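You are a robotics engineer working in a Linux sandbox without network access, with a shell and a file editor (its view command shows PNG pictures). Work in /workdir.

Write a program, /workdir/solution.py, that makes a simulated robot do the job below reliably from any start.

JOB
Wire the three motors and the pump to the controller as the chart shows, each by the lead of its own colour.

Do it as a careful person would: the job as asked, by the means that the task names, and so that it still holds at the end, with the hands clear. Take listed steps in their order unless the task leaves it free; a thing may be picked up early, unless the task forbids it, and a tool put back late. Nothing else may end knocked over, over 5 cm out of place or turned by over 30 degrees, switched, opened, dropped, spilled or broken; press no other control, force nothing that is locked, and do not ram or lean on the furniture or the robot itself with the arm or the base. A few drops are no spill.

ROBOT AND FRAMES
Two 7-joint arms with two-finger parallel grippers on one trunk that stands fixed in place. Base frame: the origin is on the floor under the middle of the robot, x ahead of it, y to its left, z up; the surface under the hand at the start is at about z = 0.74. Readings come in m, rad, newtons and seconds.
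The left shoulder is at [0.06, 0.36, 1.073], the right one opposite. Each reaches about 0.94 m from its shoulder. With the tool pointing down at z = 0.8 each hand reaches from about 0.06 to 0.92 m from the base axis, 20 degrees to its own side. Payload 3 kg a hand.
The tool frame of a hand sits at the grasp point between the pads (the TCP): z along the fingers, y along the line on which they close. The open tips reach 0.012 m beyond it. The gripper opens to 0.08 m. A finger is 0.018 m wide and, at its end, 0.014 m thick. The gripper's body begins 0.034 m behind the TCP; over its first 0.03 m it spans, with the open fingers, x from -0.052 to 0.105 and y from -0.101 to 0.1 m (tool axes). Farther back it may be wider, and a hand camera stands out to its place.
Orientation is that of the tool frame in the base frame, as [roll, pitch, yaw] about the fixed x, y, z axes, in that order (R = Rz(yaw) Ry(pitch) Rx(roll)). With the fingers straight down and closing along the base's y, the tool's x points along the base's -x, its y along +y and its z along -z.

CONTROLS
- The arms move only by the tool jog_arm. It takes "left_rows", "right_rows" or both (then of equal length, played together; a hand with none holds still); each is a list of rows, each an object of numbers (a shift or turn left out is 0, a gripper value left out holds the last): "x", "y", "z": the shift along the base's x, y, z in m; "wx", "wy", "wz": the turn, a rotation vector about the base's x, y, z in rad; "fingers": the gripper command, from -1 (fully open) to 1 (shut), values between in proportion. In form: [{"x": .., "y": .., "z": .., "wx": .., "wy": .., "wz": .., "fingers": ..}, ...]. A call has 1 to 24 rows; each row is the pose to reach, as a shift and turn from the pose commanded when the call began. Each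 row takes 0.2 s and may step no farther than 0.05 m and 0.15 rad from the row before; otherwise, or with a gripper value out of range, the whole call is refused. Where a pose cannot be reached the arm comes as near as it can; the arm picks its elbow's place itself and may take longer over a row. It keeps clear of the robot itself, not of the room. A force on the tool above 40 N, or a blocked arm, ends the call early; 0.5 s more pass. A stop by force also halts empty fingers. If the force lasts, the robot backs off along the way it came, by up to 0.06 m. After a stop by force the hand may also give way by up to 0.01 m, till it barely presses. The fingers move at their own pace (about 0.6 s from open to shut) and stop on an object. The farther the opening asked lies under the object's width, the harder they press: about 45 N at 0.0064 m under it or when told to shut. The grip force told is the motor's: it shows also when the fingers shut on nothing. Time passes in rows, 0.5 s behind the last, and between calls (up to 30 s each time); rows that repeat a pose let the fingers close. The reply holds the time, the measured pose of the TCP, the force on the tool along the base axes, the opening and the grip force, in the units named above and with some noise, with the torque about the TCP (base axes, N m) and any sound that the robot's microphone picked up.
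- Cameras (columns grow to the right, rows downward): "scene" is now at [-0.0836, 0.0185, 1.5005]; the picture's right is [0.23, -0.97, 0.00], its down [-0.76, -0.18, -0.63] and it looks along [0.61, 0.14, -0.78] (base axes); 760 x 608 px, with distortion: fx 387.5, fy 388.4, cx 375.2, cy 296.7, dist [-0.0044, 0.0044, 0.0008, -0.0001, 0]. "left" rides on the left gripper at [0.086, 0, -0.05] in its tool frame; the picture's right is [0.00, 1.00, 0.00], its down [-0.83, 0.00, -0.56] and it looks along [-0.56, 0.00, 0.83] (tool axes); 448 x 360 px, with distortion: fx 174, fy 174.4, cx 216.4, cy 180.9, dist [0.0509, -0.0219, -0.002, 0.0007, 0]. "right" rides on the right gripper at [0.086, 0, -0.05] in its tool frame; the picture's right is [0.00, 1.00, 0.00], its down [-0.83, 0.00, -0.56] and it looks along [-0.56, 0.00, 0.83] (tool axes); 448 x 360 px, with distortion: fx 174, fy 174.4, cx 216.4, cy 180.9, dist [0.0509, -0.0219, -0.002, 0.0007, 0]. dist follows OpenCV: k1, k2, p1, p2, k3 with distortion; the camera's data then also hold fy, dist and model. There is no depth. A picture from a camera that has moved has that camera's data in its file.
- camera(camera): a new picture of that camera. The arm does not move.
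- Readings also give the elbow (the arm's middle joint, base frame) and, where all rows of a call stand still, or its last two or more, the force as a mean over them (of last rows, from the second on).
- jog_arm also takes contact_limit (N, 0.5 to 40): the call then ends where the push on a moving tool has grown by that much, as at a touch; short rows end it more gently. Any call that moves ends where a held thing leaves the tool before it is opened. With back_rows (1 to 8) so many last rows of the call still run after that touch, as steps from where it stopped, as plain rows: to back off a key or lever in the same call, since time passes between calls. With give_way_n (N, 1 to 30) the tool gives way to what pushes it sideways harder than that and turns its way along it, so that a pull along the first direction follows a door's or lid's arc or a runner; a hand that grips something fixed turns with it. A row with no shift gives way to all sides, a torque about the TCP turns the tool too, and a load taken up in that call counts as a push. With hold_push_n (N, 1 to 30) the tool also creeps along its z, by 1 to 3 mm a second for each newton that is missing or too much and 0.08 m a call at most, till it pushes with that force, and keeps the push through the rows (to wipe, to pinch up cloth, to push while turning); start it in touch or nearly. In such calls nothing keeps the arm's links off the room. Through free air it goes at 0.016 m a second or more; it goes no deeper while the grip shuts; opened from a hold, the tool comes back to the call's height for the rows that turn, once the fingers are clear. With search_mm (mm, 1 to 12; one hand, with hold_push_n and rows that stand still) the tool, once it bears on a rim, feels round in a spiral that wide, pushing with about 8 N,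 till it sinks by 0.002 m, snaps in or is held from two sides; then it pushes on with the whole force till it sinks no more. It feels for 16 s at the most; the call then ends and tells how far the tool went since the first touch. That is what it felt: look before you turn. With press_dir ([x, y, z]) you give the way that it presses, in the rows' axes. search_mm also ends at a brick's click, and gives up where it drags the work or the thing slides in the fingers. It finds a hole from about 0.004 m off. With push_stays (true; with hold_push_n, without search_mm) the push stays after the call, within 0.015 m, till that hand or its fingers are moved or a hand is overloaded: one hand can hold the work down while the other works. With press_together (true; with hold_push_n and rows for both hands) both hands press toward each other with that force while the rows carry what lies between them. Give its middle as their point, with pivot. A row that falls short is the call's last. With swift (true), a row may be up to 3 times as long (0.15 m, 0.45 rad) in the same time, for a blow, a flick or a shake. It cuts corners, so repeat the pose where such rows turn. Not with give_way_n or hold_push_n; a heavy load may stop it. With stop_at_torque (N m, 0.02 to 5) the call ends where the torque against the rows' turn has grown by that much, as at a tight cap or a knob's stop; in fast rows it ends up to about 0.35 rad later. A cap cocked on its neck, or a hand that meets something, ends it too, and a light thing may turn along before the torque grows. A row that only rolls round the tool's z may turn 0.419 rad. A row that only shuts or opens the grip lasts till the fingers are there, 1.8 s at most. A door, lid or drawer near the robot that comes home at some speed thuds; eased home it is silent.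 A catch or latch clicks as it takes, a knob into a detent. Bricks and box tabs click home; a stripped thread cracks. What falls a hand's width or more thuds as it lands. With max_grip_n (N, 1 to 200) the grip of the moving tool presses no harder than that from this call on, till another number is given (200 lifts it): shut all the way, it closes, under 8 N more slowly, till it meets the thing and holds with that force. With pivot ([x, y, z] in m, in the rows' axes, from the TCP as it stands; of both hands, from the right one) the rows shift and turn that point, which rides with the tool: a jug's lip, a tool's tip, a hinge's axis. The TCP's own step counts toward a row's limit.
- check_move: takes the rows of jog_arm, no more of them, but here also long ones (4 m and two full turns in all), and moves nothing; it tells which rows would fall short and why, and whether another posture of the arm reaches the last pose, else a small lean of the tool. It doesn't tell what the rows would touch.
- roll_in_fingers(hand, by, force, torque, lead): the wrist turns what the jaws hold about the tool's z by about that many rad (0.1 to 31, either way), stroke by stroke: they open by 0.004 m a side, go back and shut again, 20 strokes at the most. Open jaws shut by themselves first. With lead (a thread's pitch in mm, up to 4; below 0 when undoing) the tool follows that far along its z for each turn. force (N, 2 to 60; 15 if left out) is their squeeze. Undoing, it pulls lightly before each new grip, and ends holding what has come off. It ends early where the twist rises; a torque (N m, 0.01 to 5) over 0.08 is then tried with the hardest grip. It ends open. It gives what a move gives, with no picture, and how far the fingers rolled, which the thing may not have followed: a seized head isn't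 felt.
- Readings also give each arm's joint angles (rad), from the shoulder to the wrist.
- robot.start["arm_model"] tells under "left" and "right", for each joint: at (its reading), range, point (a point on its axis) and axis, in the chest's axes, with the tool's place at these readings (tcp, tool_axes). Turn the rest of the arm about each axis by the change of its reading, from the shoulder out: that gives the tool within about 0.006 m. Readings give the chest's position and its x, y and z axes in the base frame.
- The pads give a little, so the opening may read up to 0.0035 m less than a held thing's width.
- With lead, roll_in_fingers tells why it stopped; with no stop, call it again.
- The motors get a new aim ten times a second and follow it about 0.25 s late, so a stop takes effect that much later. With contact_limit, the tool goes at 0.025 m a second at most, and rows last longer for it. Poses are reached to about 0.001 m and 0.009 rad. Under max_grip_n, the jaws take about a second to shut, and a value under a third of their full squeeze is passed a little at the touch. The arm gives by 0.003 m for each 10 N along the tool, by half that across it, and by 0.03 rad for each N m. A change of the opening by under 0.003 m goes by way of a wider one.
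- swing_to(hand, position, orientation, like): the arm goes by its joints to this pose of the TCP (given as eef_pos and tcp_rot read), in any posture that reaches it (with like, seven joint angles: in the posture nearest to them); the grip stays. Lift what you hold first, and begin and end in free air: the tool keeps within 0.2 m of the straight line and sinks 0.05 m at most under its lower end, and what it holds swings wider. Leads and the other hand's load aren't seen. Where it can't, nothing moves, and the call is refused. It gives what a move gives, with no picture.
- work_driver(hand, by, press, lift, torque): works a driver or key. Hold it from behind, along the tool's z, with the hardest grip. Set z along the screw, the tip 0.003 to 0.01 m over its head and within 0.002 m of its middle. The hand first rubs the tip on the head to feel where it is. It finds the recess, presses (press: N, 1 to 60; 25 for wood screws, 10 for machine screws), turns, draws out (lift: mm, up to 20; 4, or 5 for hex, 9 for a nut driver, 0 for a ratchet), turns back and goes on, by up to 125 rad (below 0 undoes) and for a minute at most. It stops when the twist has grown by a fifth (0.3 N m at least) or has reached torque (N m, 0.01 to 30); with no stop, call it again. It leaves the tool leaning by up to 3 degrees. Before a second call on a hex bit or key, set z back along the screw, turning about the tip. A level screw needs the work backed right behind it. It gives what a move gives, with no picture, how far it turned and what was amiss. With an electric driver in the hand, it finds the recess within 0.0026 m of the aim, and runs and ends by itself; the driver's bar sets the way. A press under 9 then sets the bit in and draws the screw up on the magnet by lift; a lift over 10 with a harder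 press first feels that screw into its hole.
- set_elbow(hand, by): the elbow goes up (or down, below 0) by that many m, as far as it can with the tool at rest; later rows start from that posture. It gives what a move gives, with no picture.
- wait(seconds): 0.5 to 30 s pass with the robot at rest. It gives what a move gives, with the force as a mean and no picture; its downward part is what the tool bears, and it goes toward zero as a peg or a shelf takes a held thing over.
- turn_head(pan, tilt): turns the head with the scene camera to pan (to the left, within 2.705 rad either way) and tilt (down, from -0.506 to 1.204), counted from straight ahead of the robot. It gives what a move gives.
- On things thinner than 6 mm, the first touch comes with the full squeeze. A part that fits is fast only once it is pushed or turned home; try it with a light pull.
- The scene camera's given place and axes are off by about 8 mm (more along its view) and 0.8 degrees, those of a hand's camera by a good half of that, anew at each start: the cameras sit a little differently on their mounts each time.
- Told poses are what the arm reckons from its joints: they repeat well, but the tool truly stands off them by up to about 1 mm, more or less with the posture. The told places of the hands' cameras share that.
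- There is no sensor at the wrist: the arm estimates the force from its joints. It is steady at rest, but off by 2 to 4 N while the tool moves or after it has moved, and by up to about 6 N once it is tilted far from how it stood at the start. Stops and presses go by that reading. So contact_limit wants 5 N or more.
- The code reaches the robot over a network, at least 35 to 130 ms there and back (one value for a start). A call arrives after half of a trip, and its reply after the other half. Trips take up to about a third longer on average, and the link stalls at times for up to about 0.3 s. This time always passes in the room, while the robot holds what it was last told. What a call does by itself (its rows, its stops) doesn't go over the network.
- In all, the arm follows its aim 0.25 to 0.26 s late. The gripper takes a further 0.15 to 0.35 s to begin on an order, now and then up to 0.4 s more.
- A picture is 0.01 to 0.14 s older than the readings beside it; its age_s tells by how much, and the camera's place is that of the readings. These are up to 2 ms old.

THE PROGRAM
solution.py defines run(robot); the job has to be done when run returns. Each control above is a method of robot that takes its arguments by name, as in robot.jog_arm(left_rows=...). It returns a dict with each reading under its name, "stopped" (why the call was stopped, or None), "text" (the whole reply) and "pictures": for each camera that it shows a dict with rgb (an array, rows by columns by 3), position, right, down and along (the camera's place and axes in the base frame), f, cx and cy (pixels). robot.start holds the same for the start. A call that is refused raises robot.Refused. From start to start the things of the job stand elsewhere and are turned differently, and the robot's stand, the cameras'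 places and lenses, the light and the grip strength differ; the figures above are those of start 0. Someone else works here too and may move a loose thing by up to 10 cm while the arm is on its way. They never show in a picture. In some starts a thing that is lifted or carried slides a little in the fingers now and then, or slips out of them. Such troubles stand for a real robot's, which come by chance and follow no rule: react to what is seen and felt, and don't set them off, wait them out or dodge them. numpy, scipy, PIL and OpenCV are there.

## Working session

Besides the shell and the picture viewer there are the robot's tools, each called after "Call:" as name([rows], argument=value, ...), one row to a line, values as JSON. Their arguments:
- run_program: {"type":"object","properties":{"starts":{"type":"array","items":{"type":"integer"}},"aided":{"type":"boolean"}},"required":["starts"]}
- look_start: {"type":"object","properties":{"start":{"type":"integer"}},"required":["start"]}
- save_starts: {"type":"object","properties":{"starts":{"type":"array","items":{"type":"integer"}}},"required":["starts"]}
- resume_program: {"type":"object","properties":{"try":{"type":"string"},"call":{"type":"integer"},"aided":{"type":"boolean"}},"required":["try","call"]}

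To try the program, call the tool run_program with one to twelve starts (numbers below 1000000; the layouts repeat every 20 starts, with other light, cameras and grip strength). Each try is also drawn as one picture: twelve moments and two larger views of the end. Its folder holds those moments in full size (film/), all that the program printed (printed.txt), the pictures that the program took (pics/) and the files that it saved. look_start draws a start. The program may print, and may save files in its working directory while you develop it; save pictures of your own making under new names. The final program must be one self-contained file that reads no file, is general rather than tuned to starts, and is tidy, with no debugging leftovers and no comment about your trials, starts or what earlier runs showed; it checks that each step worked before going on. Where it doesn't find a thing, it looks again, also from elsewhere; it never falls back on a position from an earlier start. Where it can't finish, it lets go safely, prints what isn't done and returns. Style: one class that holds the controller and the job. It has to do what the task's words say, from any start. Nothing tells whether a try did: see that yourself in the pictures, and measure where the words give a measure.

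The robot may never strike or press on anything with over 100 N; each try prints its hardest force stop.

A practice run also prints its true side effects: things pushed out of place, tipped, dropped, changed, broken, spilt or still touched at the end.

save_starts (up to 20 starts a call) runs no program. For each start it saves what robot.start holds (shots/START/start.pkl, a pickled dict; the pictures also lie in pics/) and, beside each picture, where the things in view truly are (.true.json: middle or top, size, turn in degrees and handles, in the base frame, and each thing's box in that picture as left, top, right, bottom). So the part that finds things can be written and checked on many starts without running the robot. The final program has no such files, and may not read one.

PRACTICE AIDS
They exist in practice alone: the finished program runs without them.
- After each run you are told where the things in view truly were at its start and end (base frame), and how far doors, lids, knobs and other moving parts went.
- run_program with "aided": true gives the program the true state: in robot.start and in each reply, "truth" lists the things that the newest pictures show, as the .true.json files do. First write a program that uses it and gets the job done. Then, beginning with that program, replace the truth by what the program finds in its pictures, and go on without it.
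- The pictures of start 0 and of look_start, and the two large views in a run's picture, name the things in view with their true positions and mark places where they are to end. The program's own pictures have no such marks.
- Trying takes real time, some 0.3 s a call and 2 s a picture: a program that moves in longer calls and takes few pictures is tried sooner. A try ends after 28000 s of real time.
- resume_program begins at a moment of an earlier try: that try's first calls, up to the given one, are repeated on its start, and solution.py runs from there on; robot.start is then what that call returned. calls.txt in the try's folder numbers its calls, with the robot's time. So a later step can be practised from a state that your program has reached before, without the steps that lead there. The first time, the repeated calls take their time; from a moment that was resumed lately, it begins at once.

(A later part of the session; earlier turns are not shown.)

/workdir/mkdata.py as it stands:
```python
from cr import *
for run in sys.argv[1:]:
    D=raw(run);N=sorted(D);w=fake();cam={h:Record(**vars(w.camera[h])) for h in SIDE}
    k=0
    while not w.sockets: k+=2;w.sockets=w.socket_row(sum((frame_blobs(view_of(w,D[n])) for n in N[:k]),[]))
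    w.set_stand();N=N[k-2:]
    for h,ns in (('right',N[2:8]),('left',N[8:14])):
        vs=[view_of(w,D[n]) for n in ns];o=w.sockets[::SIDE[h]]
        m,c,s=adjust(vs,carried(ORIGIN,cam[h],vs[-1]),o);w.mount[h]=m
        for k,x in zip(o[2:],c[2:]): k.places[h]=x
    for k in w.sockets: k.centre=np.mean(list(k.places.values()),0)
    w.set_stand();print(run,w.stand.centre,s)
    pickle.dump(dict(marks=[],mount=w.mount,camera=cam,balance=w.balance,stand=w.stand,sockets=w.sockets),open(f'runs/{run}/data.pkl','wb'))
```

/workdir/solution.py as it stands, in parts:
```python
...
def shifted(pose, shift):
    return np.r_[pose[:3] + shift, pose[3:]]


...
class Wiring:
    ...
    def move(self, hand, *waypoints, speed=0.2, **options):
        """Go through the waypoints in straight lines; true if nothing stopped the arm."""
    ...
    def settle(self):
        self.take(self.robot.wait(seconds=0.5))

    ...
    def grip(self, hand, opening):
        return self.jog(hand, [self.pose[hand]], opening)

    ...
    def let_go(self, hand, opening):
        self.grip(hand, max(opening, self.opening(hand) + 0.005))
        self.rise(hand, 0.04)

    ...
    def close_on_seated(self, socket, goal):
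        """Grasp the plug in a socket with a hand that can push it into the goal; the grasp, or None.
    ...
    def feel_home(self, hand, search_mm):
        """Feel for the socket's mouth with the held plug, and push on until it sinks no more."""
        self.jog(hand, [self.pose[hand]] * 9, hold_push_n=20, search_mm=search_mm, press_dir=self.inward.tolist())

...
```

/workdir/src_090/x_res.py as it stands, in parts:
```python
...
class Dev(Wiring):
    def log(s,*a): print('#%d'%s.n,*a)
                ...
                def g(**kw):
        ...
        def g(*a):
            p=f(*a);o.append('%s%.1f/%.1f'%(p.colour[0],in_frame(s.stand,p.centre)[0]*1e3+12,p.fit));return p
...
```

Call:
run_program(starts=[709,710,711,712,713,714,715,716,717,718,719,720])

```text
start 709: the program ran to its end; ended at 739 s after 450 calls; force stops 0; side effects: none; picture: runs/090_start709/film.png
truly, at the start (base frame, m): red lead middle [0.464, 0.285, 0.742]; red plug middle [0.461, 0.142, 0.747], turned -173.0 degrees; red plug middle [0.505, 0.148, 0.747], turned -173.0 degrees; blue lead middle [0.647, -0.168, 0.742]; blue plug middle [0.598, -0.044, 0.747], turned 30.0 degrees; blue plug middle [0.636, -0.023, 0.747], turned 30.0 degrees; yellow lead middle [0.609, 0.305, 0.742]; yellow plug middle [0.576, 0.166, 0.747], turned 175.0 degrees; yellow plug middle [0.62, 0.162, 0.747], turned 175.0 degrees; green lead middle [0.564, -0.082, 0.742]; green plug middle [0.538, 0.04, 0.747], turned 32.0 degrees; green plug middle [0.575, 0.063, 0.747], turned 31.0 degrees
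truly, at the end (base frame, m): red lead middle [0.546, 0.214, 0.761]; red plug middle [0.668, 0.078, 0.785], turned -90.0 degrees; red plug middle [0.668, 0.35, 0.785], turned -89.0 degrees; blue lead middle [0.542, 0.138, 0.76]; blue plug middle [0.668, 0.24, 0.785], turned -90.0 degrees; blue plug middle [0.668, 0.006, 0.785], turned -90.0 degrees; yellow lead middle [0.54, -0.002, 0.757]; yellow plug middle [0.668, -0.12, 0.785], turned -90.0 degrees; yellow plug middle [0.667, 0.114, 0.785], turned -89.0 degrees; green lead middle [0.548, -0.081, 0.758]; green plug middle [0.668, 0.042, 0.785], turned -91.0 degrees; green plug middle [0.668, -0.23, 0.785], turned -91.0 degrees

start 710: the program ran to its end; ended at 955 s after 516 calls; force stops 0; side effects: none; picture: runs/090_start710/film.png
truly, at the start (base frame, m): red lead middle [0.64, 0.197, 0.743]; red plug middle [0.555, 0.077, 0.747], turned 151.0 degrees; red plug middle [0.597, 0.065, 0.747], turned 155.0 degrees; blue lead middle [0.741, -0.228, 0.742]; blue plug middle [0.684, -0.107, 0.747], turned 32.0 degrees; blue plug middle [0.721, -0.083, 0.747], turned 32.0 degrees; yellow lead middle [0.698, 0.137, 0.743]; yellow plug middle [0.662, 0.0, 0.747], turned 173.0 degrees; yellow plug middle [0.705, -0.007, 0.747], turned 173.0 degrees; green lead middle [0.601, -0.214, 0.742]; green plug middle [0.581, -0.073, 0.747], turned -1.0 degrees; green plug middle [0.625, -0.073, 0.747], turned -1.0 degrees
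truly, at the end (base frame, m): red lead middle [0.655, 0.16, 0.768]; red plug middle [0.768, 0.3, 0.785], turned 91.0 degrees; red plug middle [0.768, 0.028, 0.784], turned 89.0 degrees; blue lead middle [0.643, 0.09, 0.759]; blue plug middle [0.768, 0.19, 0.785], turned -90.0 degrees; blue plug middle [0.768, -0.044, 0.785], turned -90.0 degrees; yellow lead middle [0.641, -0.055, 0.754]; yellow plug middle [0.768, -0.17, 0.785], turned -90.0 degrees; yellow plug middle [0.767, 0.064, 0.784], turned -89.0 degrees; green lead middle [0.647, -0.142, 0.758]; green plug middle [0.768, -0.008, 0.785], turned -90.0 degrees; green plug middle [0.768, -0.28, 0.785], turned -91.0 degrees

start 711: the program ran to its end; ended at 751 s after 455 calls; force stops 0; side effects: none; picture: runs/090_start711/film.png
truly, at the start (base frame, m): red lead middle [0.368, 0.267, 0.742]; red plug middle [0.36, 0.124, 0.747], turned -174.0 degrees; red plug middle [0.404, 0.129, 0.747], turned -174.0 degrees; blue lead middle [0.419, -0.137, 0.742]; blue plug middle [0.457, 0.001, 0.747], turned -24.0 degrees; blue plug middle [0.497, -0.017, 0.747], turned -24.0 degrees; yellow lead middle [0.432, 0.352, 0.742]; yellow plug middle [0.474, 0.215, 0.747], turned -154.0 degrees; yellow plug middle [0.513, 0.234, 0.747], turned -154.0 degrees; green lead middle [0.471, -0.07, 0.747]; green plug middle [0.451, 0.069, 0.747], turned -4.0 degrees; green plug middle [0.495, 0.065, 0.747], turned -4.0 degrees
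truly, at the end (base frame, m): red lead middle [0.447, 0.263, 0.758]; red plug middle [0.568, 0.127, 0.785], turned -88.0 degrees; red plug middle [0.568, 0.4, 0.785], turned -90.0 degrees; blue lead middle [0.44, 0.166, 0.761]; blue plug middle [0.568, 0.29, 0.785], turned -90.0 degrees; blue plug middle [0.568, 0.056, 0.785], turned -90.0 degrees; yellow lead middle [0.44, 0.051, 0.759]; yellow plug middle [0.568, -0.07, 0.785], turned -90.0 degrees; yellow plug middle [0.568, 0.164, 0.785], turned -90.0 degrees; green lead middle [0.464, -0.084, 0.77]; green plug middle [0.568, 0.092, 0.785], turned 91.0 degrees; green plug middle [0.568, -0.18, 0.785], turned -91.0 degrees

start 712: the program ran to its end; ended at 581 s after 310 calls; force stops 0; side effects: none; picture: runs/090_start712/film.png
truly, at the start (base frame, m): red lead middle [0.317, 0.286, 0.742]; red plug middle [0.369, 0.153, 0.747], turned -150.0 degrees; red plug middle [0.407, 0.175, 0.747], turned -150.0 degrees; blue lead middle [0.412, -0.198, 0.742]; blue plug middle [0.459, -0.063, 0.747], turned -28.0 degrees; blue plug middle [0.498, -0.084, 0.747], turned -28.0 degrees; yellow lead middle [0.445, 0.206, 0.742]; yellow plug middle [0.438, 0.063, 0.747], turned -174.0 degrees; yellow plug middle [0.482, 0.068, 0.747], turned -174.0 degrees; green lead middle [0.384, -0.124, 0.743]; green plug middle [0.416, -0.002, 0.747], turned 3.0 degrees; green plug middle [0.46, 0.001, 0.747], turned 3.0 degrees
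truly, at the end (base frame, m): red lead middle [0.447, 0.166, 0.757]; red plug middle [0.568, 0.028, 0.785], turned -90.0 degrees; red plug middle [0.568, 0.3, 0.785], turned -89.0 degrees; blue lead middle [0.44, 0.076, 0.759]; blue plug middle [0.568, 0.19, 0.785], turned -90.0 degrees; blue plug middle [0.568, -0.044, 0.785], turned -90.0 degrees; yellow lead middle [0.441, -0.053, 0.757]; yellow plug middle [0.568, -0.17, 0.785], turned -90.0 degrees; yellow plug middle [0.568, 0.064, 0.785], turned -90.0 degrees; green lead middle [0.447, -0.125, 0.759]; green plug middle [0.568, -0.008, 0.785], turned -90.0 degrees; green plug middle [0.568, -0.28, 0.785], turned -91.0 degrees; nylon roller middle [0.665, 0.73, 0.756], turned -90.0 degrees; nylon roller middle [0.665, 0.77, 0.756], turned -90.0 degrees

start 713: the program ran to its end; ended at 654 s after 358 calls; force stops 0; side effects: none; picture: runs/090_start713/film.png
truly, at the start (base frame, m): red lead middle [0.457, 0.27, 0.742]; red plug middle [0.447, 0.127, 0.747], turned -175.0 degrees; red plug middle [0.49, 0.131, 0.747], turned -175.0 degrees; blue lead middle [0.603, -0.155, 0.742]; blue plug middle [0.545, -0.031, 0.747], turned 28.0 degrees; blue plug middle [0.584, -0.01, 0.747], turned 28.0 degrees; yellow lead middle [0.544, 0.205, 0.742]; yellow plug middle [0.501, 0.065, 0.747], turned -172.0 degrees; yellow plug middle [0.545, 0.071, 0.747], turned -172.0 degrees; green lead middle [0.404, -0.161, 0.74]; green plug middle [0.444, -0.024, 0.747], turned -25.0 degrees; green plug middle [0.484, -0.043, 0.747], turned -25.0 degrees
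truly, at the end (base frame, m): red lead middle [0.547, 0.213, 0.758]; red plug middle [0.667, 0.077, 0.785], turned -87.0 degrees; red plug middle [0.668, 0.35, 0.785], turned -89.0 degrees; blue lead middle [0.541, 0.136, 0.757]; blue plug middle [0.668, 0.24, 0.785], turned -90.0 degrees; blue plug middle [0.667, 0.007, 0.784], turned -94.0 degrees; yellow lead middle [0.542, 0.007, 0.755]; yellow plug middle [0.668, -0.12, 0.785], turned -90.0 degrees; yellow plug middle [0.668, 0.114, 0.784], turned -90.0 degrees; green lead middle [0.599, -0.092, 0.759]; green plug middle [0.668, 0.042, 0.785], turned -90.0 degrees; green plug middle [0.668, -0.23, 0.785], turned -90.0 degrees

start 714: the program ran to its end; ended at 606 s after 367 calls; force stops 0; side effects: none; picture: runs/090_start714/film.png
truly, at the start (base frame, m): red lead middle [0.543, 0.232, 0.742]; red plug middle [0.532, 0.09, 0.747], turned -175.0 degrees; red plug middle [0.576, 0.093, 0.747], turned -175.0 degrees; blue lead middle [0.656, -0.308, 0.742]; blue plug middle [0.645, -0.165, 0.747], turned -4.0 degrees; blue plug middle [0.689, -0.168, 0.747], turned -4.0 degrees; yellow lead middle [0.618, 0.136, 0.742]; yellow plug middle [0.563, 0.002, 0.747], turned 173.0 degrees; yellow plug middle [0.607, -0.003, 0.747], turned 173.0 degrees; green lead middle [0.515, -0.334, 0.742]; green plug middle [0.514, -0.191, 0.747], turned -9.0 degrees; green plug middle [0.558, -0.197, 0.747], turned -9.0 degrees
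truly, at the end (base frame, m): red lead middle [0.596, 0.115, 0.76]; red plug middle [0.718, -0.022, 0.785], turned -90.0 degrees; red plug middle [0.718, 0.25, 0.785], turned -90.0 degrees; blue lead middle [0.591, 0.024, 0.759]; blue plug middle [0.718, 0.14, 0.785], turned -90.0 degrees; blue plug middle [0.718, -0.094, 0.786], turned -90.0 degrees; yellow lead middle [0.591, -0.094, 0.757]; yellow plug middle [0.718, -0.22, 0.785], turned -90.0 degrees; yellow plug middle [0.718, 0.014, 0.785], turned -89.0 degrees; green lead middle [0.597, -0.192, 0.758]; green plug middle [0.718, -0.057, 0.785], turned -92.0 degrees; green plug middle [0.718, -0.33, 0.785], turned -91.0 degrees

start 715: the program ran to its end; ended at 1096 s after 604 calls; force stops 0; side effects: none; picture: runs/090_start715/film.png
truly, at the start (base frame, m): red lead middle [0.5, 0.264, 0.743]; red plug middle [0.472, 0.129, 0.747], turned -173.0 degrees; red plug middle [0.519, 0.118, 0.747], turned 178.0 degrees; blue lead middle [0.566, -0.084, 0.742]; blue plug middle [0.596, 0.057, 0.747], turned -15.0 degrees; blue plug middle [0.635, 0.038, 0.747], turned -18.0 degrees; yellow lead middle [0.466, 0.324, 0.744]; yellow plug middle [0.537, 0.205, 0.749], turned -139.0 degrees; yellow plug middle [0.574, 0.223, 0.747], turned -144.0 degrees; green lead middle [0.501, -0.153, 0.743]; green plug middle [0.491, -0.01, 0.747], turned 1.0 degrees; green plug middle [0.513, -0.013, 0.747], turned 2.0 degrees
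truly, at the end (base frame, m): red lead middle [0.548, 0.272, 0.756]; red plug middle [0.668, 0.128, 0.785], turned -90.0 degrees; red plug middle [0.668, 0.4, 0.785], turned -90.0 degrees; blue lead middle [0.54, 0.177, 0.76]; blue plug middle [0.668, 0.29, 0.785], turned -90.0 degrees; blue plug middle [0.668, 0.056, 0.786], turned -90.0 degrees; yellow lead middle [0.565, 0.068, 0.761]; yellow plug middle [0.667, 0.164, 0.785], turned -90.0 degrees; yellow plug middle [0.668, -0.07, 0.785], turned -91.0 degrees; green lead middle [0.547, -0.045, 0.758]; green plug middle [0.668, 0.092, 0.784], turned -90.0 degrees; green plug middle [0.668, -0.18, 0.785], turned -91.0 degrees

start 716: the program ran to its end; ended at 758 s after 397 calls; force stops 0; side effects: none; picture: runs/090_start716/film.png
truly, at the start (base frame, m): red lead middle [0.473, 0.138, 0.742]; red plug middle [0.513, 0.001, 0.747], turned -155.0 degrees; red plug middle [0.553, 0.02, 0.747], turned -155.0 degrees; blue lead middle [0.609, -0.249, 0.742]; blue plug middle [0.644, -0.11, 0.747], turned -23.0 degrees; blue plug middle [0.684, -0.127, 0.747], turned -23.0 degrees; yellow lead middle [0.677, 0.211, 0.742]; yellow plug middle [0.642, 0.072, 0.747], turned 175.0 degrees; yellow plug middle [0.686, 0.068, 0.747], turned 175.0 degrees; green lead middle [0.481, -0.304, 0.742]; green plug middle [0.527, -0.168, 0.747], turned -28.0 degrees; green plug middle [0.566, -0.189, 0.747], turned -28.0 degrees
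truly, at the end (base frame, m): red lead middle [0.598, 0.113, 0.755]; red plug middle [0.718, -0.022, 0.785], turned -89.0 degrees; red plug middle [0.718, 0.25, 0.785], turned -89.0 degrees; blue lead middle [0.591, 0.023, 0.756]; blue plug middle [0.718, 0.14, 0.785], turned -90.0 degrees; blue plug middle [0.718, -0.094, 0.785], turned -92.0 degrees; yellow lead middle [0.59, -0.106, 0.759]; yellow plug middle [0.718, -0.22, 0.785], turned -90.0 degrees; yellow plug middle [0.718, 0.014, 0.785], turned -89.0 degrees; green lead middle [0.596, -0.196, 0.757]; green plug middle [0.718, -0.058, 0.785], turned -90.0 degrees; green plug middle [0.718, -0.33, 0.785], turned -90.0 degrees

start 717: the program ran to its end; ended at 629 s after 334 calls; force stops 0; side effects: none; picture: runs/090_start717/film.png
truly, at the start (base frame, m): red lead middle [0.312, 0.215, 0.742]; red plug middle [0.347, 0.076, 0.747], turned -157.0 degrees; red plug middle [0.387, 0.093, 0.747], turned -157.0 degrees; blue lead middle [0.43, -0.265, 0.742]; blue plug middle [0.455, -0.124, 0.747], turned -19.0 degrees; blue plug middle [0.496, -0.138, 0.747], turned -19.0 degrees; yellow lead middle [0.515, 0.121, 0.742]; yellow plug middle [0.461, -0.005, 0.747], turned 154.0 degrees; yellow plug middle [0.5, -0.024, 0.747], turned 154.0 degrees; green lead middle [0.394, -0.152, 0.742]; green plug middle [0.368, -0.021, 0.747], turned 19.0 degrees; green plug middle [0.409, -0.007, 0.747], turned 19.0 degrees; wiring chart middle [0.821, -0.093, 0.873], turned -91.0 degrees
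truly, at the end (base frame, m): red lead middle [0.447, 0.115, 0.757]; red plug middle [0.568, -0.022, 0.786], turned -90.0 degrees; red plug middle [0.568, 0.25, 0.785], turned -89.0 degrees; blue lead middle [0.44, 0.026, 0.759]; blue plug middle [0.568, 0.14, 0.785], turned -90.0 degrees; blue plug middle [0.568, -0.094, 0.786], turned -90.0 degrees; yellow lead middle [0.441, -0.111, 0.757]; yellow plug middle [0.568, -0.22, 0.785], turned -90.0 degrees; yellow plug middle [0.568, 0.014, 0.785], turned -90.0 degrees; green lead middle [0.447, -0.184, 0.759]; green plug middle [0.567, -0.058, 0.785], turned -91.0 degrees; green plug middle [0.568, -0.33, 0.785], turned -91.0 degrees

start 718: the program ran to its end; ended at 1006 s after 537 calls; force stops 0; side effects: none; picture: runs/090_start718/film.png
truly, at the start (base frame, m): red lead middle [0.503, 0.119, 0.742]; red plug middle [0.513, -0.023, 0.747], turned -167.0 degrees; red plug middle [0.556, -0.013, 0.747], turned -167.0 degrees; blue lead middle [0.663, -0.311, 0.742]; blue plug middle [0.604, -0.188, 0.747], turned 29.0 degrees; blue plug middle [0.642, -0.167, 0.747], turned 29.0 degrees; yellow lead middle [0.696, 0.082, 0.742]; yellow plug middle [0.643, -0.041, 0.747], turned 149.0 degrees; yellow plug middle [0.681, -0.064, 0.747], turned 149.0 degrees; green lead middle [0.506, -0.316, 0.742]; green plug middle [0.495, -0.174, 0.747], turned -4.0 degrees; green plug middle [0.539, -0.177, 0.747], turned -4.0 degrees
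truly, at the end (base frame, m): red lead middle [0.597, 0.068, 0.759]; red plug middle [0.718, -0.072, 0.785], turned -90.0 degrees; red plug middle [0.718, 0.2, 0.785], turned -89.0 degrees; blue lead middle [0.595, 0.0, 0.755]; blue plug middle [0.717, 0.09, 0.784], turned -89.0 degrees; blue plug middle [0.717, -0.143, 0.785], turned -94.0 degrees; yellow lead middle [0.591, -0.167, 0.76]; yellow plug middle [0.718, -0.27, 0.785], turned -90.0 degrees; yellow plug middle [0.718, -0.036, 0.785], turned -90.0 degrees; green lead middle [0.596, -0.244, 0.76]; green plug middle [0.717, -0.109, 0.786], turned -88.0 degrees; green plug middle [0.718, -0.38, 0.785], turned -91.0 degrees

start 719: the program ran to its end; ended at 748 s after 414 calls; force stops 0; side effects: none; picture: runs/090_start719/film.png
truly, at the start (base frame, m): red lead middle [0.522, 0.223, 0.742]; red plug middle [0.454, 0.097, 0.747], turned 160.0 degrees; red plug middle [0.496, 0.082, 0.747], turned 160.0 degrees; blue lead middle [0.624, -0.187, 0.742]; blue plug middle [0.57, -0.061, 0.747], turned 27.0 degrees; blue plug middle [0.609, -0.041, 0.747], turned 27.0 degrees; yellow lead middle [0.661, 0.158, 0.769]; yellow plug middle [0.586, 0.044, 0.747], turned 160.0 degrees; yellow plug middle [0.628, 0.029, 0.747], turned 160.0 degrees; green lead middle [0.415, -0.124, 0.742]; green plug middle [0.439, 0.017, 0.747], turned -19.0 degrees; green plug middle [0.481, 0.003, 0.747], turned -19.0 degrees
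truly, at the end (base frame, m): red lead middle [0.546, 0.162, 0.76]; red plug middle [0.668, 0.029, 0.785], turned -92.0 degrees; red plug middle [0.668, 0.3, 0.785], turned -89.0 degrees; blue lead middle [0.544, 0.083, 0.757]; blue plug middle [0.668, 0.19, 0.785], turned -90.0 degrees; blue plug middle [0.668, -0.044, 0.785], turned -89.0 degrees; yellow lead middle [0.549, -0.051, 0.757]; yellow plug middle [0.668, -0.17, 0.786], turned -90.0 degrees; yellow plug middle [0.668, 0.064, 0.785], turned 90.0 degrees; green lead middle [0.545, -0.144, 0.762]; green plug middle [0.668, -0.008, 0.785], turned -89.0 degrees; green plug middle [0.668, -0.28, 0.785], turned -90.0 degrees

start 720: the program ran to its end; ended at 707 s after 389 calls; force stops 0; side effects: none; picture: runs/090_start720/film.png
truly, at the start (base frame, m): red lead middle [0.493, 0.387, 0.743]; red plug middle [0.436, 0.263, 0.747], turned 170.0 degrees; red plug middle [0.464, 0.244, 0.748], turned 154.0 degrees; blue lead middle [0.591, -0.154, 0.742]; blue plug middle [0.543, -0.019, 0.747], turned 11.0 degrees; blue plug middle [0.587, -0.011, 0.747], turned 11.0 degrees; yellow lead middle [0.548, 0.271, 0.743]; yellow plug middle [0.61, 0.141, 0.747], turned -148.0 degrees; yellow plug middle [0.645, 0.168, 0.747], turned -145.0 degrees; green lead middle [0.41, 0.005, 0.741]; green plug middle [0.465, 0.137, 0.747], turned -32.0 degrees; green plug middle [0.503, 0.114, 0.747], turned -32.0 degrees
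truly, at the end (base frame, m): red lead middle [0.599, 0.253, 0.763]; red plug middle [0.668, 0.128, 0.786], turned -90.0 degrees; red plug middle [0.668, 0.4, 0.785], turned -89.0 degrees; blue lead middle [0.54, 0.174, 0.759]; blue plug middle [0.668, 0.29, 0.785], turned -90.0 degrees; blue plug middle [0.668, 0.056, 0.785], turned -90.0 degrees; yellow lead middle [0.541, 0.047, 0.757]; yellow plug middle [0.668, -0.07, 0.785], turned -90.0 degrees; yellow plug middle [0.668, 0.164, 0.786], turned -89.0 degrees; green lead middle [0.546, -0.041, 0.759]; green plug middle [0.668, 0.093, 0.785], turned -91.0 degrees; green plug middle [0.668, -0.18, 0.785], turned -91.0 degrees
```

Call:
run_program(starts=[721,722,723,724,725,726,727,728])

```text
start 721: the program ran to its end; ended at 563 s after 329 calls; force stops 0; side effects: none; picture: runs/091_start721/film.png
truly, at the start (base frame, m): red lead middle [0.529, 0.239, 0.743]; red plug middle [0.438, 0.119, 0.747], turned 144.0 degrees; red plug middle [0.48, 0.115, 0.747], turned 147.0 degrees; blue lead middle [0.59, -0.251, 0.742]; blue plug middle [0.54, -0.117, 0.747], turned 11.0 degrees; blue plug middle [0.583, -0.108, 0.747], turned 11.0 degrees; yellow lead middle [0.613, 0.182, 0.742]; yellow plug middle [0.607, 0.039, 0.747], turned -176.0 degrees; yellow plug middle [0.65, 0.045, 0.747], turned -171.0 degrees; green lead middle [0.496, -0.109, 0.742]; green plug middle [0.441, 0.023, 0.747], turned 14.0 degrees; green plug middle [0.483, 0.034, 0.747], turned 14.0 degrees
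truly, at the end (base frame, m): red lead middle [0.552, 0.168, 0.759]; red plug middle [0.668, 0.028, 0.785], turned -90.0 degrees; red plug middle [0.668, 0.3, 0.785], turned -90.0 degrees; blue lead middle [0.54, 0.075, 0.758]; blue plug middle [0.668, 0.19, 0.785], turned -90.0 degrees; blue plug middle [0.668, -0.044, 0.785], turned -91.0 degrees; yellow lead middle [0.54, -0.056, 0.759]; yellow plug middle [0.668, -0.17, 0.785], turned -90.0 degrees; yellow plug middle [0.668, 0.064, 0.785], turned -90.0 degrees; green lead middle [0.546, -0.143, 0.758]; green plug middle [0.668, -0.008, 0.785], turned -90.0 degrees; green plug middle [0.668, -0.28, 0.785], turned -91.0 degrees

start 722: the program ran to its end; ended at 675 s after 362 calls; force stops 0; side effects: none; picture: runs/091_start722/film.png
truly, at the start (base frame, m): red lead middle [0.432, 0.356, 0.742]; red plug middle [0.447, 0.214, 0.747], turned -165.0 degrees; red plug middle [0.49, 0.225, 0.747], turned -165.0 degrees; blue lead middle [0.515, -0.139, 0.742]; blue plug middle [0.568, -0.006, 0.747], turned -31.0 degrees; blue plug middle [0.606, -0.029, 0.747], turned -31.0 degrees; yellow lead middle [0.624, 0.32, 0.742]; yellow plug middle [0.561, 0.198, 0.747], turned 149.0 degrees; yellow plug middle [0.598, 0.176, 0.747], turned 149.0 degrees; green lead middle [0.492, -0.051, 0.742]; green plug middle [0.534, 0.086, 0.747], turned -26.0 degrees; green plug middle [0.574, 0.067, 0.747], turned -26.0 degrees
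truly, at the end (base frame, m): red lead middle [0.547, 0.216, 0.757]; red plug middle [0.668, 0.078, 0.786], turned -91.0 degrees; red plug middle [0.668, 0.35, 0.785], turned -89.0 degrees; blue lead middle [0.54, 0.126, 0.759]; blue plug middle [0.668, 0.24, 0.785], turned -90.0 degrees; blue plug middle [0.668, 0.006, 0.786], turned -90.0 degrees; yellow lead middle [0.541, -0.012, 0.756]; yellow plug middle [0.668, -0.12, 0.785], turned -90.0 degrees; yellow plug middle [0.667, 0.114, 0.784], turned -89.0 degrees; green lead middle [0.546, -0.093, 0.759]; green plug middle [0.667, 0.041, 0.785], turned -89.0 degrees; green plug middle [0.668, -0.23, 0.786], turned -91.0 degrees

start 723: the program ran to its end; ended at 616 s after 349 calls; force stops 1, the hardest at 40 N; side effects: none; picture: runs/091_start723/film.png
truly, at the start (base frame, m): red lead middle [0.547, 0.168, 0.742]; red plug middle [0.565, 0.026, 0.747], turned -164.0 degrees; red plug middle [0.607, 0.038, 0.747], turned -164.0 degrees; blue lead middle [0.692, -0.201, 0.742]; blue plug middle [0.654, -0.066, 0.747], turned 6.0 degrees; blue plug middle [0.697, -0.055, 0.747], turned 0.0 degrees; yellow lead middle [0.713, 0.227, 0.742]; yellow plug middle [0.684, 0.094, 0.747], turned 164.0 degrees; yellow plug middle [0.726, 0.082, 0.747], turned 164.0 degrees; green lead middle [0.614, -0.223, 0.742]; green plug middle [0.567, -0.084, 0.747], turned 12.0 degrees; green plug middle [0.611, -0.084, 0.747], turned 2.0 degrees
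truly, at the end (base frame, m): red lead middle [0.647, 0.112, 0.758]; red plug middle [0.768, -0.023, 0.785], turned -88.0 degrees; red plug middle [0.768, 0.25, 0.785], turned -89.0 degrees; blue lead middle [0.64, 0.022, 0.757]; blue plug middle [0.767, 0.139, 0.785], turned -87.0 degrees; blue plug middle [0.768, -0.094, 0.785], turned -90.0 degrees; yellow lead middle [0.641, -0.113, 0.758]; yellow plug middle [0.768, -0.22, 0.785], turned -90.0 degrees; yellow plug middle [0.768, 0.014, 0.785], turned -90.0 degrees; green lead middle [0.646, -0.194, 0.759]; green plug middle [0.768, -0.058, 0.785], turned -90.0 degrees; green plug middle [0.768, -0.33, 0.785], turned -91.0 degrees

start 724: the program ran to its end; ended at 620 s after 363 calls; force stops 0; side effects: none; picture: runs/091_start724/film.png
truly, at the start (base frame, m): red lead middle [0.411, 0.21, 0.742]; red plug middle [0.399, 0.067, 0.747], turned -176.0 degrees; red plug middle [0.443, 0.071, 0.747], turned -176.0 degrees; blue lead middle [0.551, -0.102, 0.742]; blue plug middle [0.536, 0.041, 0.747], turned -3.0 degrees; blue plug middle [0.58, 0.038, 0.747], turned -3.0 degrees; yellow lead middle [0.578, 0.304, 0.742]; yellow plug middle [0.514, 0.183, 0.747], turned 148.0 degrees; yellow plug middle [0.552, 0.16, 0.747], turned 148.0 degrees; green lead middle [0.483, -0.168, 0.742]; green plug middle [0.419, -0.04, 0.747], turned 19.0 degrees; green plug middle [0.461, -0.026, 0.747], turned 19.0 degrees
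truly, at the end (base frame, m): red lead middle [0.496, 0.214, 0.758]; red plug middle [0.618, 0.078, 0.785], turned -91.0 degrees; red plug middle [0.618, 0.35, 0.785], turned -89.0 degrees; blue lead middle [0.49, 0.121, 0.758]; blue plug middle [0.618, 0.24, 0.785], turned -90.0 degrees; blue plug middle [0.617, 0.006, 0.785], turned -90.0 degrees; yellow lead middle [0.491, -0.016, 0.759]; yellow plug middle [0.618, -0.12, 0.785], turned -90.0 degrees; yellow plug middle [0.618, 0.114, 0.785], turned -90.0 degrees; green lead middle [0.496, -0.094, 0.76]; green plug middle [0.618, 0.042, 0.785], turned -90.0 degrees; green plug middle [0.618, -0.23, 0.785], turned -91.0 degrees

start 725: the program ran to its end; ended at 632 s after 365 calls; force stops 0; side effects: none; picture: runs/091_start725/film.png
truly, at the start (base frame, m): red lead middle [0.575, 0.36, 0.742]; red plug middle [0.506, 0.235, 0.747], turned 160.0 degrees; red plug middle [0.547, 0.22, 0.747], turned 160.0 degrees; blue lead middle [0.653, -0.221, 0.742]; blue plug middle [0.63, -0.08, 0.747], turned 0.0 degrees; blue plug middle [0.674, -0.08, 0.747], turned 0.0 degrees; yellow lead middle [0.667, 0.263, 0.742]; yellow plug middle [0.636, 0.124, 0.747], turned 176.0 degrees; yellow plug middle [0.68, 0.121, 0.747], turned 176.0 degrees; green lead middle [0.507, -0.222, 0.742]; green plug middle [0.491, -0.08, 0.747], turned -2.0 degrees; green plug middle [0.535, -0.082, 0.747], turned -2.0 degrees
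truly, at the end (base frame, m): red lead middle [0.596, 0.215, 0.76]; red plug middle [0.718, 0.078, 0.785], turned -90.0 degrees; red plug middle [0.718, 0.35, 0.785], turned -90.0 degrees; blue lead middle [0.592, 0.122, 0.756]; blue plug middle [0.718, 0.24, 0.785], turned -90.0 degrees; blue plug middle [0.718, 0.006, 0.785], turned -90.0 degrees; yellow lead middle [0.591, -0.005, 0.757]; yellow plug middle [0.718, -0.12, 0.785], turned -90.0 degrees; yellow plug middle [0.718, 0.114, 0.785], turned -90.0 degrees; green lead middle [0.596, -0.094, 0.758]; green plug middle [0.718, 0.042, 0.785], turned -90.0 degrees; green plug middle [0.718, -0.23, 0.785], turned -91.0 degrees

start 726: the program ran to its end; ended at 649 s after 369 calls; force stops 0; side effects: none; picture: runs/091_start726/film.png
truly, at the start (base frame, m): red lead middle [0.547, 0.169, 0.742]; red plug middle [0.547, 0.026, 0.747], turned -171.0 degrees; red plug middle [0.591, 0.033, 0.747], turned -171.0 degrees; blue lead middle [0.733, -0.224, 0.742]; blue plug middle [0.679, -0.092, 0.747], turned 13.0 degrees; blue plug middle [0.722, -0.081, 0.747], turned 13.0 degrees; yellow lead middle [0.737, 0.311, 0.742]; yellow plug middle [0.69, 0.176, 0.747], turned 170.0 degrees; yellow plug middle [0.733, 0.168, 0.747], turned 170.0 degrees; green lead middle [0.579, -0.172, 0.742]; green plug middle [0.59, -0.029, 0.747], turned -13.0 degrees; green plug middle [0.633, -0.039, 0.747], turned -13.0 degrees
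truly, at the end (base frame, m): red lead middle [0.647, 0.164, 0.758]; red plug middle [0.768, 0.028, 0.785], turned -91.0 degrees; red plug middle [0.768, 0.3, 0.785], turned -90.0 degrees; blue lead middle [0.641, 0.077, 0.757]; blue plug middle [0.768, 0.19, 0.785], turned -90.0 degrees; blue plug middle [0.768, -0.044, 0.785], turned -90.0 degrees; yellow lead middle [0.642, -0.054, 0.756]; yellow plug middle [0.768, -0.17, 0.785], turned -90.0 degrees; yellow plug middle [0.768, 0.064, 0.785], turned -89.0 degrees; green lead middle [0.647, -0.142, 0.758]; green plug middle [0.768, -0.007, 0.785], turned -92.0 degrees; green plug middle [0.768, -0.28, 0.785], turned -91.0 degrees

start 727: the program ran to its end; ended at 680 s after 404 calls; force stops 0; side effects: none; picture: runs/091_start727/film.png
truly, at the start (base frame, m): red lead middle [0.563, 0.371, 0.744]; red plug middle [0.482, 0.251, 0.747], turned 155.0 degrees; red plug middle [0.522, 0.236, 0.748], turned 150.0 degrees; blue lead middle [0.533, -0.137, 0.742]; blue plug middle [0.564, 0.006, 0.747], turned -34.0 degrees; blue plug middle [0.601, -0.018, 0.747], turned -34.0 degrees; yellow lead middle [0.529, 0.237, 0.742]; yellow plug middle [0.547, 0.095, 0.747], turned -164.0 degrees; yellow plug middle [0.589, 0.107, 0.747], turned -164.0 degrees; green lead middle [0.443, -0.223, 0.742]; green plug middle [0.468, -0.082, 0.747], turned -19.0 degrees; green plug middle [0.509, -0.096, 0.747], turned -19.0 degrees
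truly, at the end (base frame, m): red lead middle [0.547, 0.21, 0.758]; red plug middle [0.667, 0.078, 0.785], turned -90.0 degrees; red plug middle [0.668, 0.35, 0.785], turned -89.0 degrees; blue lead middle [0.54, 0.116, 0.76]; blue plug middle [0.668, 0.24, 0.785], turned -90.0 degrees; blue plug middle [0.668, 0.006, 0.786], turned -90.0 degrees; yellow lead middle [0.541, -0.001, 0.757]; yellow plug middle [0.668, -0.12, 0.785], turned -90.0 degrees; yellow plug middle [0.668, 0.114, 0.786], turned -89.0 degrees; green lead middle [0.548, -0.093, 0.756]; green plug middle [0.667, 0.043, 0.784], turned -91.0 degrees; green plug middle [0.668, -0.23, 0.785], turned -92.0 degrees

start 728: the program ran to its end; ended at 976 s after 528 calls; force stops 0; side effects: none; picture: runs/091_start728/film.png
truly, at the start (base frame, m): red lead middle [0.493, 0.288, 0.743]; red plug middle [0.406, 0.175, 0.747], turned 151.0 degrees; red plug middle [0.445, 0.153, 0.747], turned 151.0 degrees; blue lead middle [0.528, -0.069, 0.742]; blue plug middle [0.557, 0.071, 0.747], turned -20.0 degrees; blue plug middle [0.598, 0.055, 0.747], turned -21.0 degrees; yellow lead middle [0.562, 0.362, 0.743]; yellow plug middle [0.557, 0.22, 0.747], turned -177.0 degrees; yellow plug middle [0.6, 0.223, 0.747], turned -173.0 degrees; green lead middle [0.436, -0.159, 0.742]; green plug middle [0.432, -0.016, 0.747], turned -7.0 degrees; green plug middle [0.476, -0.021, 0.747], turned -7.0 degrees
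truly, at the end (base frame, m): red lead middle [0.569, 0.268, 0.759]; red plug middle [0.618, 0.128, 0.786], turned 90.0 degrees; red plug middle [0.617, 0.4, 0.786], turned -90.0 degrees; blue lead middle [0.495, 0.155, 0.76]; blue plug middle [0.618, 0.29, 0.786], turned -90.0 degrees; blue plug middle [0.617, 0.055, 0.786], turned -87.0 degrees; yellow lead middle [0.491, 0.05, 0.756]; yellow plug middle [0.618, -0.07, 0.785], turned -90.0 degrees; yellow plug middle [0.618, 0.164, 0.785], turned -89.0 degrees; green lead middle [0.498, -0.033, 0.755]; green plug middle [0.616, 0.094, 0.784], turned -97.0 degrees; green plug middle [0.617, -0.179, 0.785], turned -95.0 degrees
```

```bash
cd /workdir && md5sum solution.py runs/091_start72[18]/solution.py; cat runs/09[01]_*/printed.txt | wc -c; python3 - <<'E'
import glob,os,cv2,numpy as np
ims=[]
for run in ('090_start718','090_start715','090_start710'):
    F=sorted(glob.glob(f'runs/{run}/pics/*.png'),key=lambda f:int(os.path.basename(f).split('_')[0]))[-6:-3]
    ims.append(np.hstack([cv2.imread(f)[::-1,::-1] for f in F[::-1]]))
cv2.imwrite('v/z.png',np.vstack(ims))
E
```

```text
b795cd176c0df87e618caf924748c81c  solution.py
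b795cd176c0df87e618caf924748c81c  runs/091_start721/solution.py
b795cd176c0df87e618caf924748c81c  runs/091_start728/solution.py
0
```

View /workdir/v/z.png

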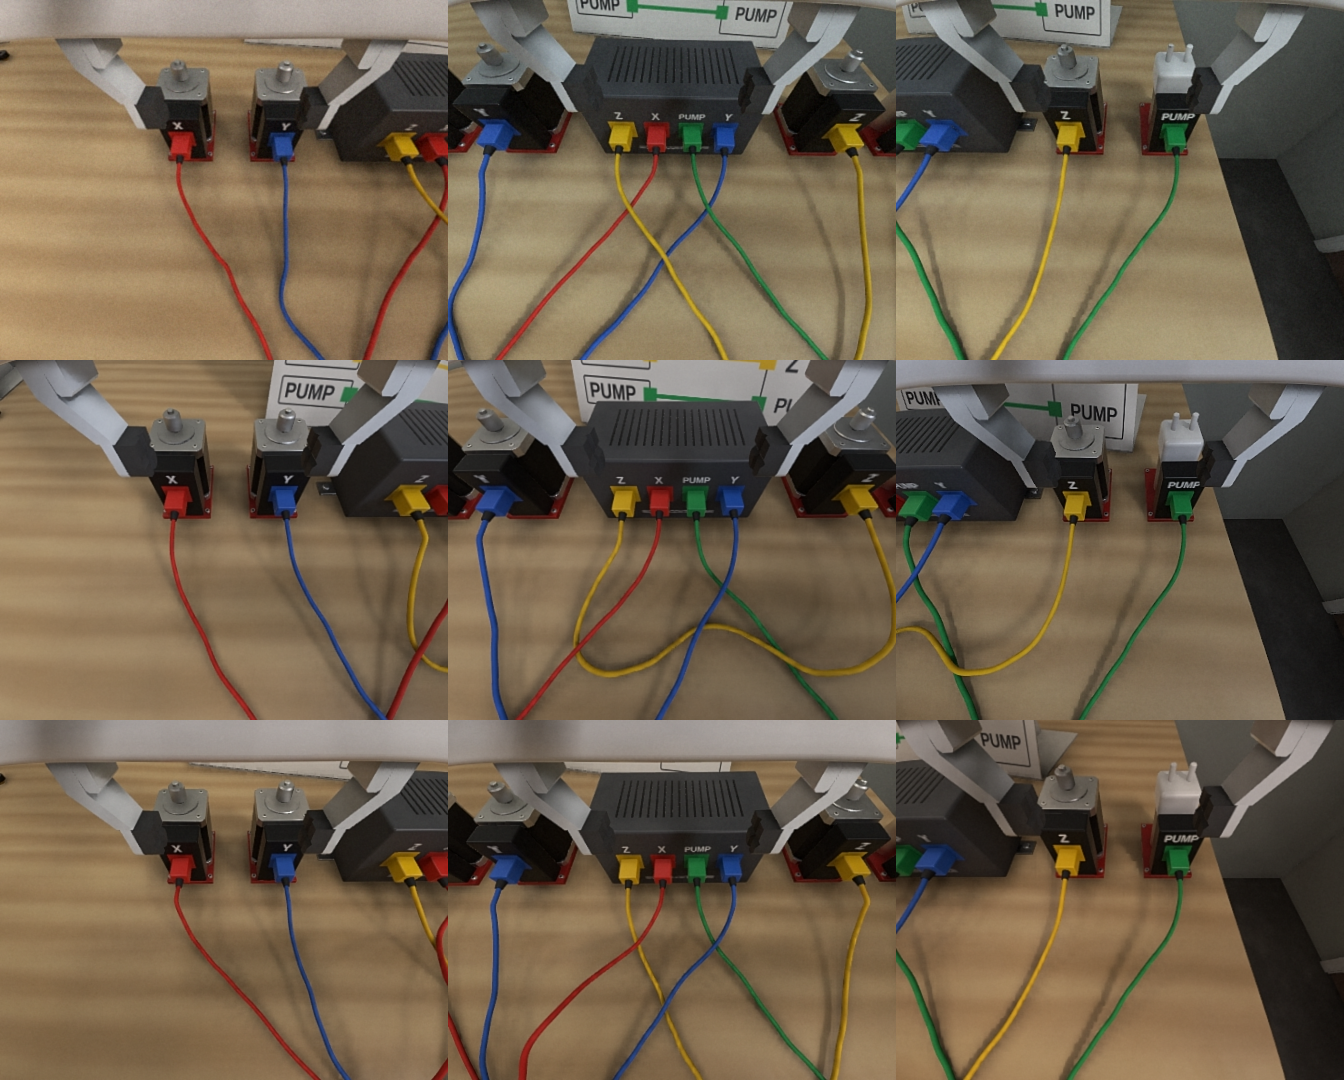

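```bash
cd /workdir && cp solution.py final_solution.bak && python3 mkdata.py 091_start728 && (cat hdr.txt; cat <<'E'
for i in (3,0,2):
    k=w.sockets[i];g=w.close_on_seated(k,k)
    if g:
        w.log('pull',k.colour);w.move(g.hand,shifted(g.pose,-.006*w.inward),contact_limit=30);w.settle();w.feel_home(g.hand,2);w.let_go(g.hand,g.grip.opening)
E
) | python3 res.py 091_start728 11111111 left
```

```text
091_start728 [0.6304 0.1094 0.7399] [0, 2, 4, 4, 6, 6, 5, 2]
```

Call:
resume_program(try="091_start728", call=528)

```text
start 728: the program ran to its end; ended at 1069 s after 39 calls; force stops 0; side effects: none; picture: runs/092_start728/film.png
truly, at the start (base frame, m): red lead middle [0.493, 0.288, 0.743]; red plug middle [0.406, 0.175, 0.747], turned 151.0 degrees; red plug middle [0.445, 0.153, 0.747], turned 151.0 degrees; blue lead middle [0.528, -0.069, 0.742]; blue plug middle [0.557, 0.071, 0.747], turned -20.0 degrees; blue plug middle [0.598, 0.055, 0.747], turned -21.0 degrees; yellow lead middle [0.562, 0.362, 0.743]; yellow plug middle [0.557, 0.22, 0.747], turned -177.0 degrees; yellow plug middle [0.6, 0.223, 0.747], turned -173.0 degrees; green lead middle [0.436, -0.159, 0.742]; green plug middle [0.432, -0.016, 0.747], turned -7.0 degrees; green plug middle [0.476, -0.021, 0.747], turned -7.0 degrees
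truly, at the end (base frame, m): red lead middle [0.569, 0.268, 0.759]; red plug middle [0.618, 0.128, 0.786], turned 90.0 degrees; red plug middle [0.617, 0.4, 0.786], turned -90.0 degrees; blue lead middle [0.494, 0.156, 0.76]; blue plug middle [0.618, 0.29, 0.785], turned -90.0 degrees; blue plug middle [0.618, 0.056, 0.785], turned -90.0 degrees; yellow lead middle [0.491, 0.05, 0.756]; yellow plug middle [0.618, -0.07, 0.785], turned -90.0 degrees; yellow plug middle [0.618, 0.164, 0.785], turned -89.0 degrees; green lead middle [0.498, -0.039, 0.756]; green plug middle [0.618, 0.092, 0.785], turned -90.0 degrees; green plug middle [0.618, -0.18, 0.785], turned -90.0 degrees; wiring chart middle [0.938, 0.227, 0.873], turned -109.0 degrees
#4    ~ touch  (36,-20,52)
#8  grasp g L t0 ti0.18 op23 c0.0 e-22 (18,-20) FAILED -1.0
#14  grasp g R t0 ti0.18 op23 c0.0 e-22 (16,-16) 17.4
#14 pull green
#16    ~ None ['heard: pop'] (23,-16,53)
#17    ~ it sank and bears again, or is held from two sides; the comm ['heard: snap'] (15,-17,54)
#22  grasp g R t0 ti0.18 c0.0 e-22 (17,-288) 17.5
#22 pull green
#32  grasp b R t0 ti0.18 op23 c0.0 e-22 (17,-52) 17.6
#32 pull blue
#35    ~ it sank and bears again, or is held from two sides; the comm  (16,-53,53)
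#39 end
```

```bash
cd /workdir && cp final_solution.bak solution.py && md5sum solution.py runs/091_start728/solution.py && cut -c1-170 runs/092_start728/printed.txt
```

```text
b795cd176c0df87e618caf924748c81c  solution.py
b795cd176c0df87e618caf924748c81c  runs/091_start728/solution.py
#4    ~ touch  (36,-20,52)
#8  grasp g L t0 ti0.18 op23 c0.0 e-22 (18,-20) FAILED -1.0
#14  grasp g R t0 ti0.18 op23 c0.0 e-22 (16,-16) 17.4
#14 pull green
#16    ~ None ['heard: pop'] (23,-16,53)
#17    ~ it sank and bears again, or is held from two sides; the comm ['heard: snap'] (15,-17,54)
#22  grasp g R t0 ti0.18 c0.0 e-22 (17,-288) 17.5
#22 pull green
#32  grasp b R t0 ti0.18 op23 c0.0 e-22 (17,-52) 17.6
#32 pull blue
#35    ~ it sank and bears again, or is held from two sides; the comm  (16,-53,53)
#39 end
```

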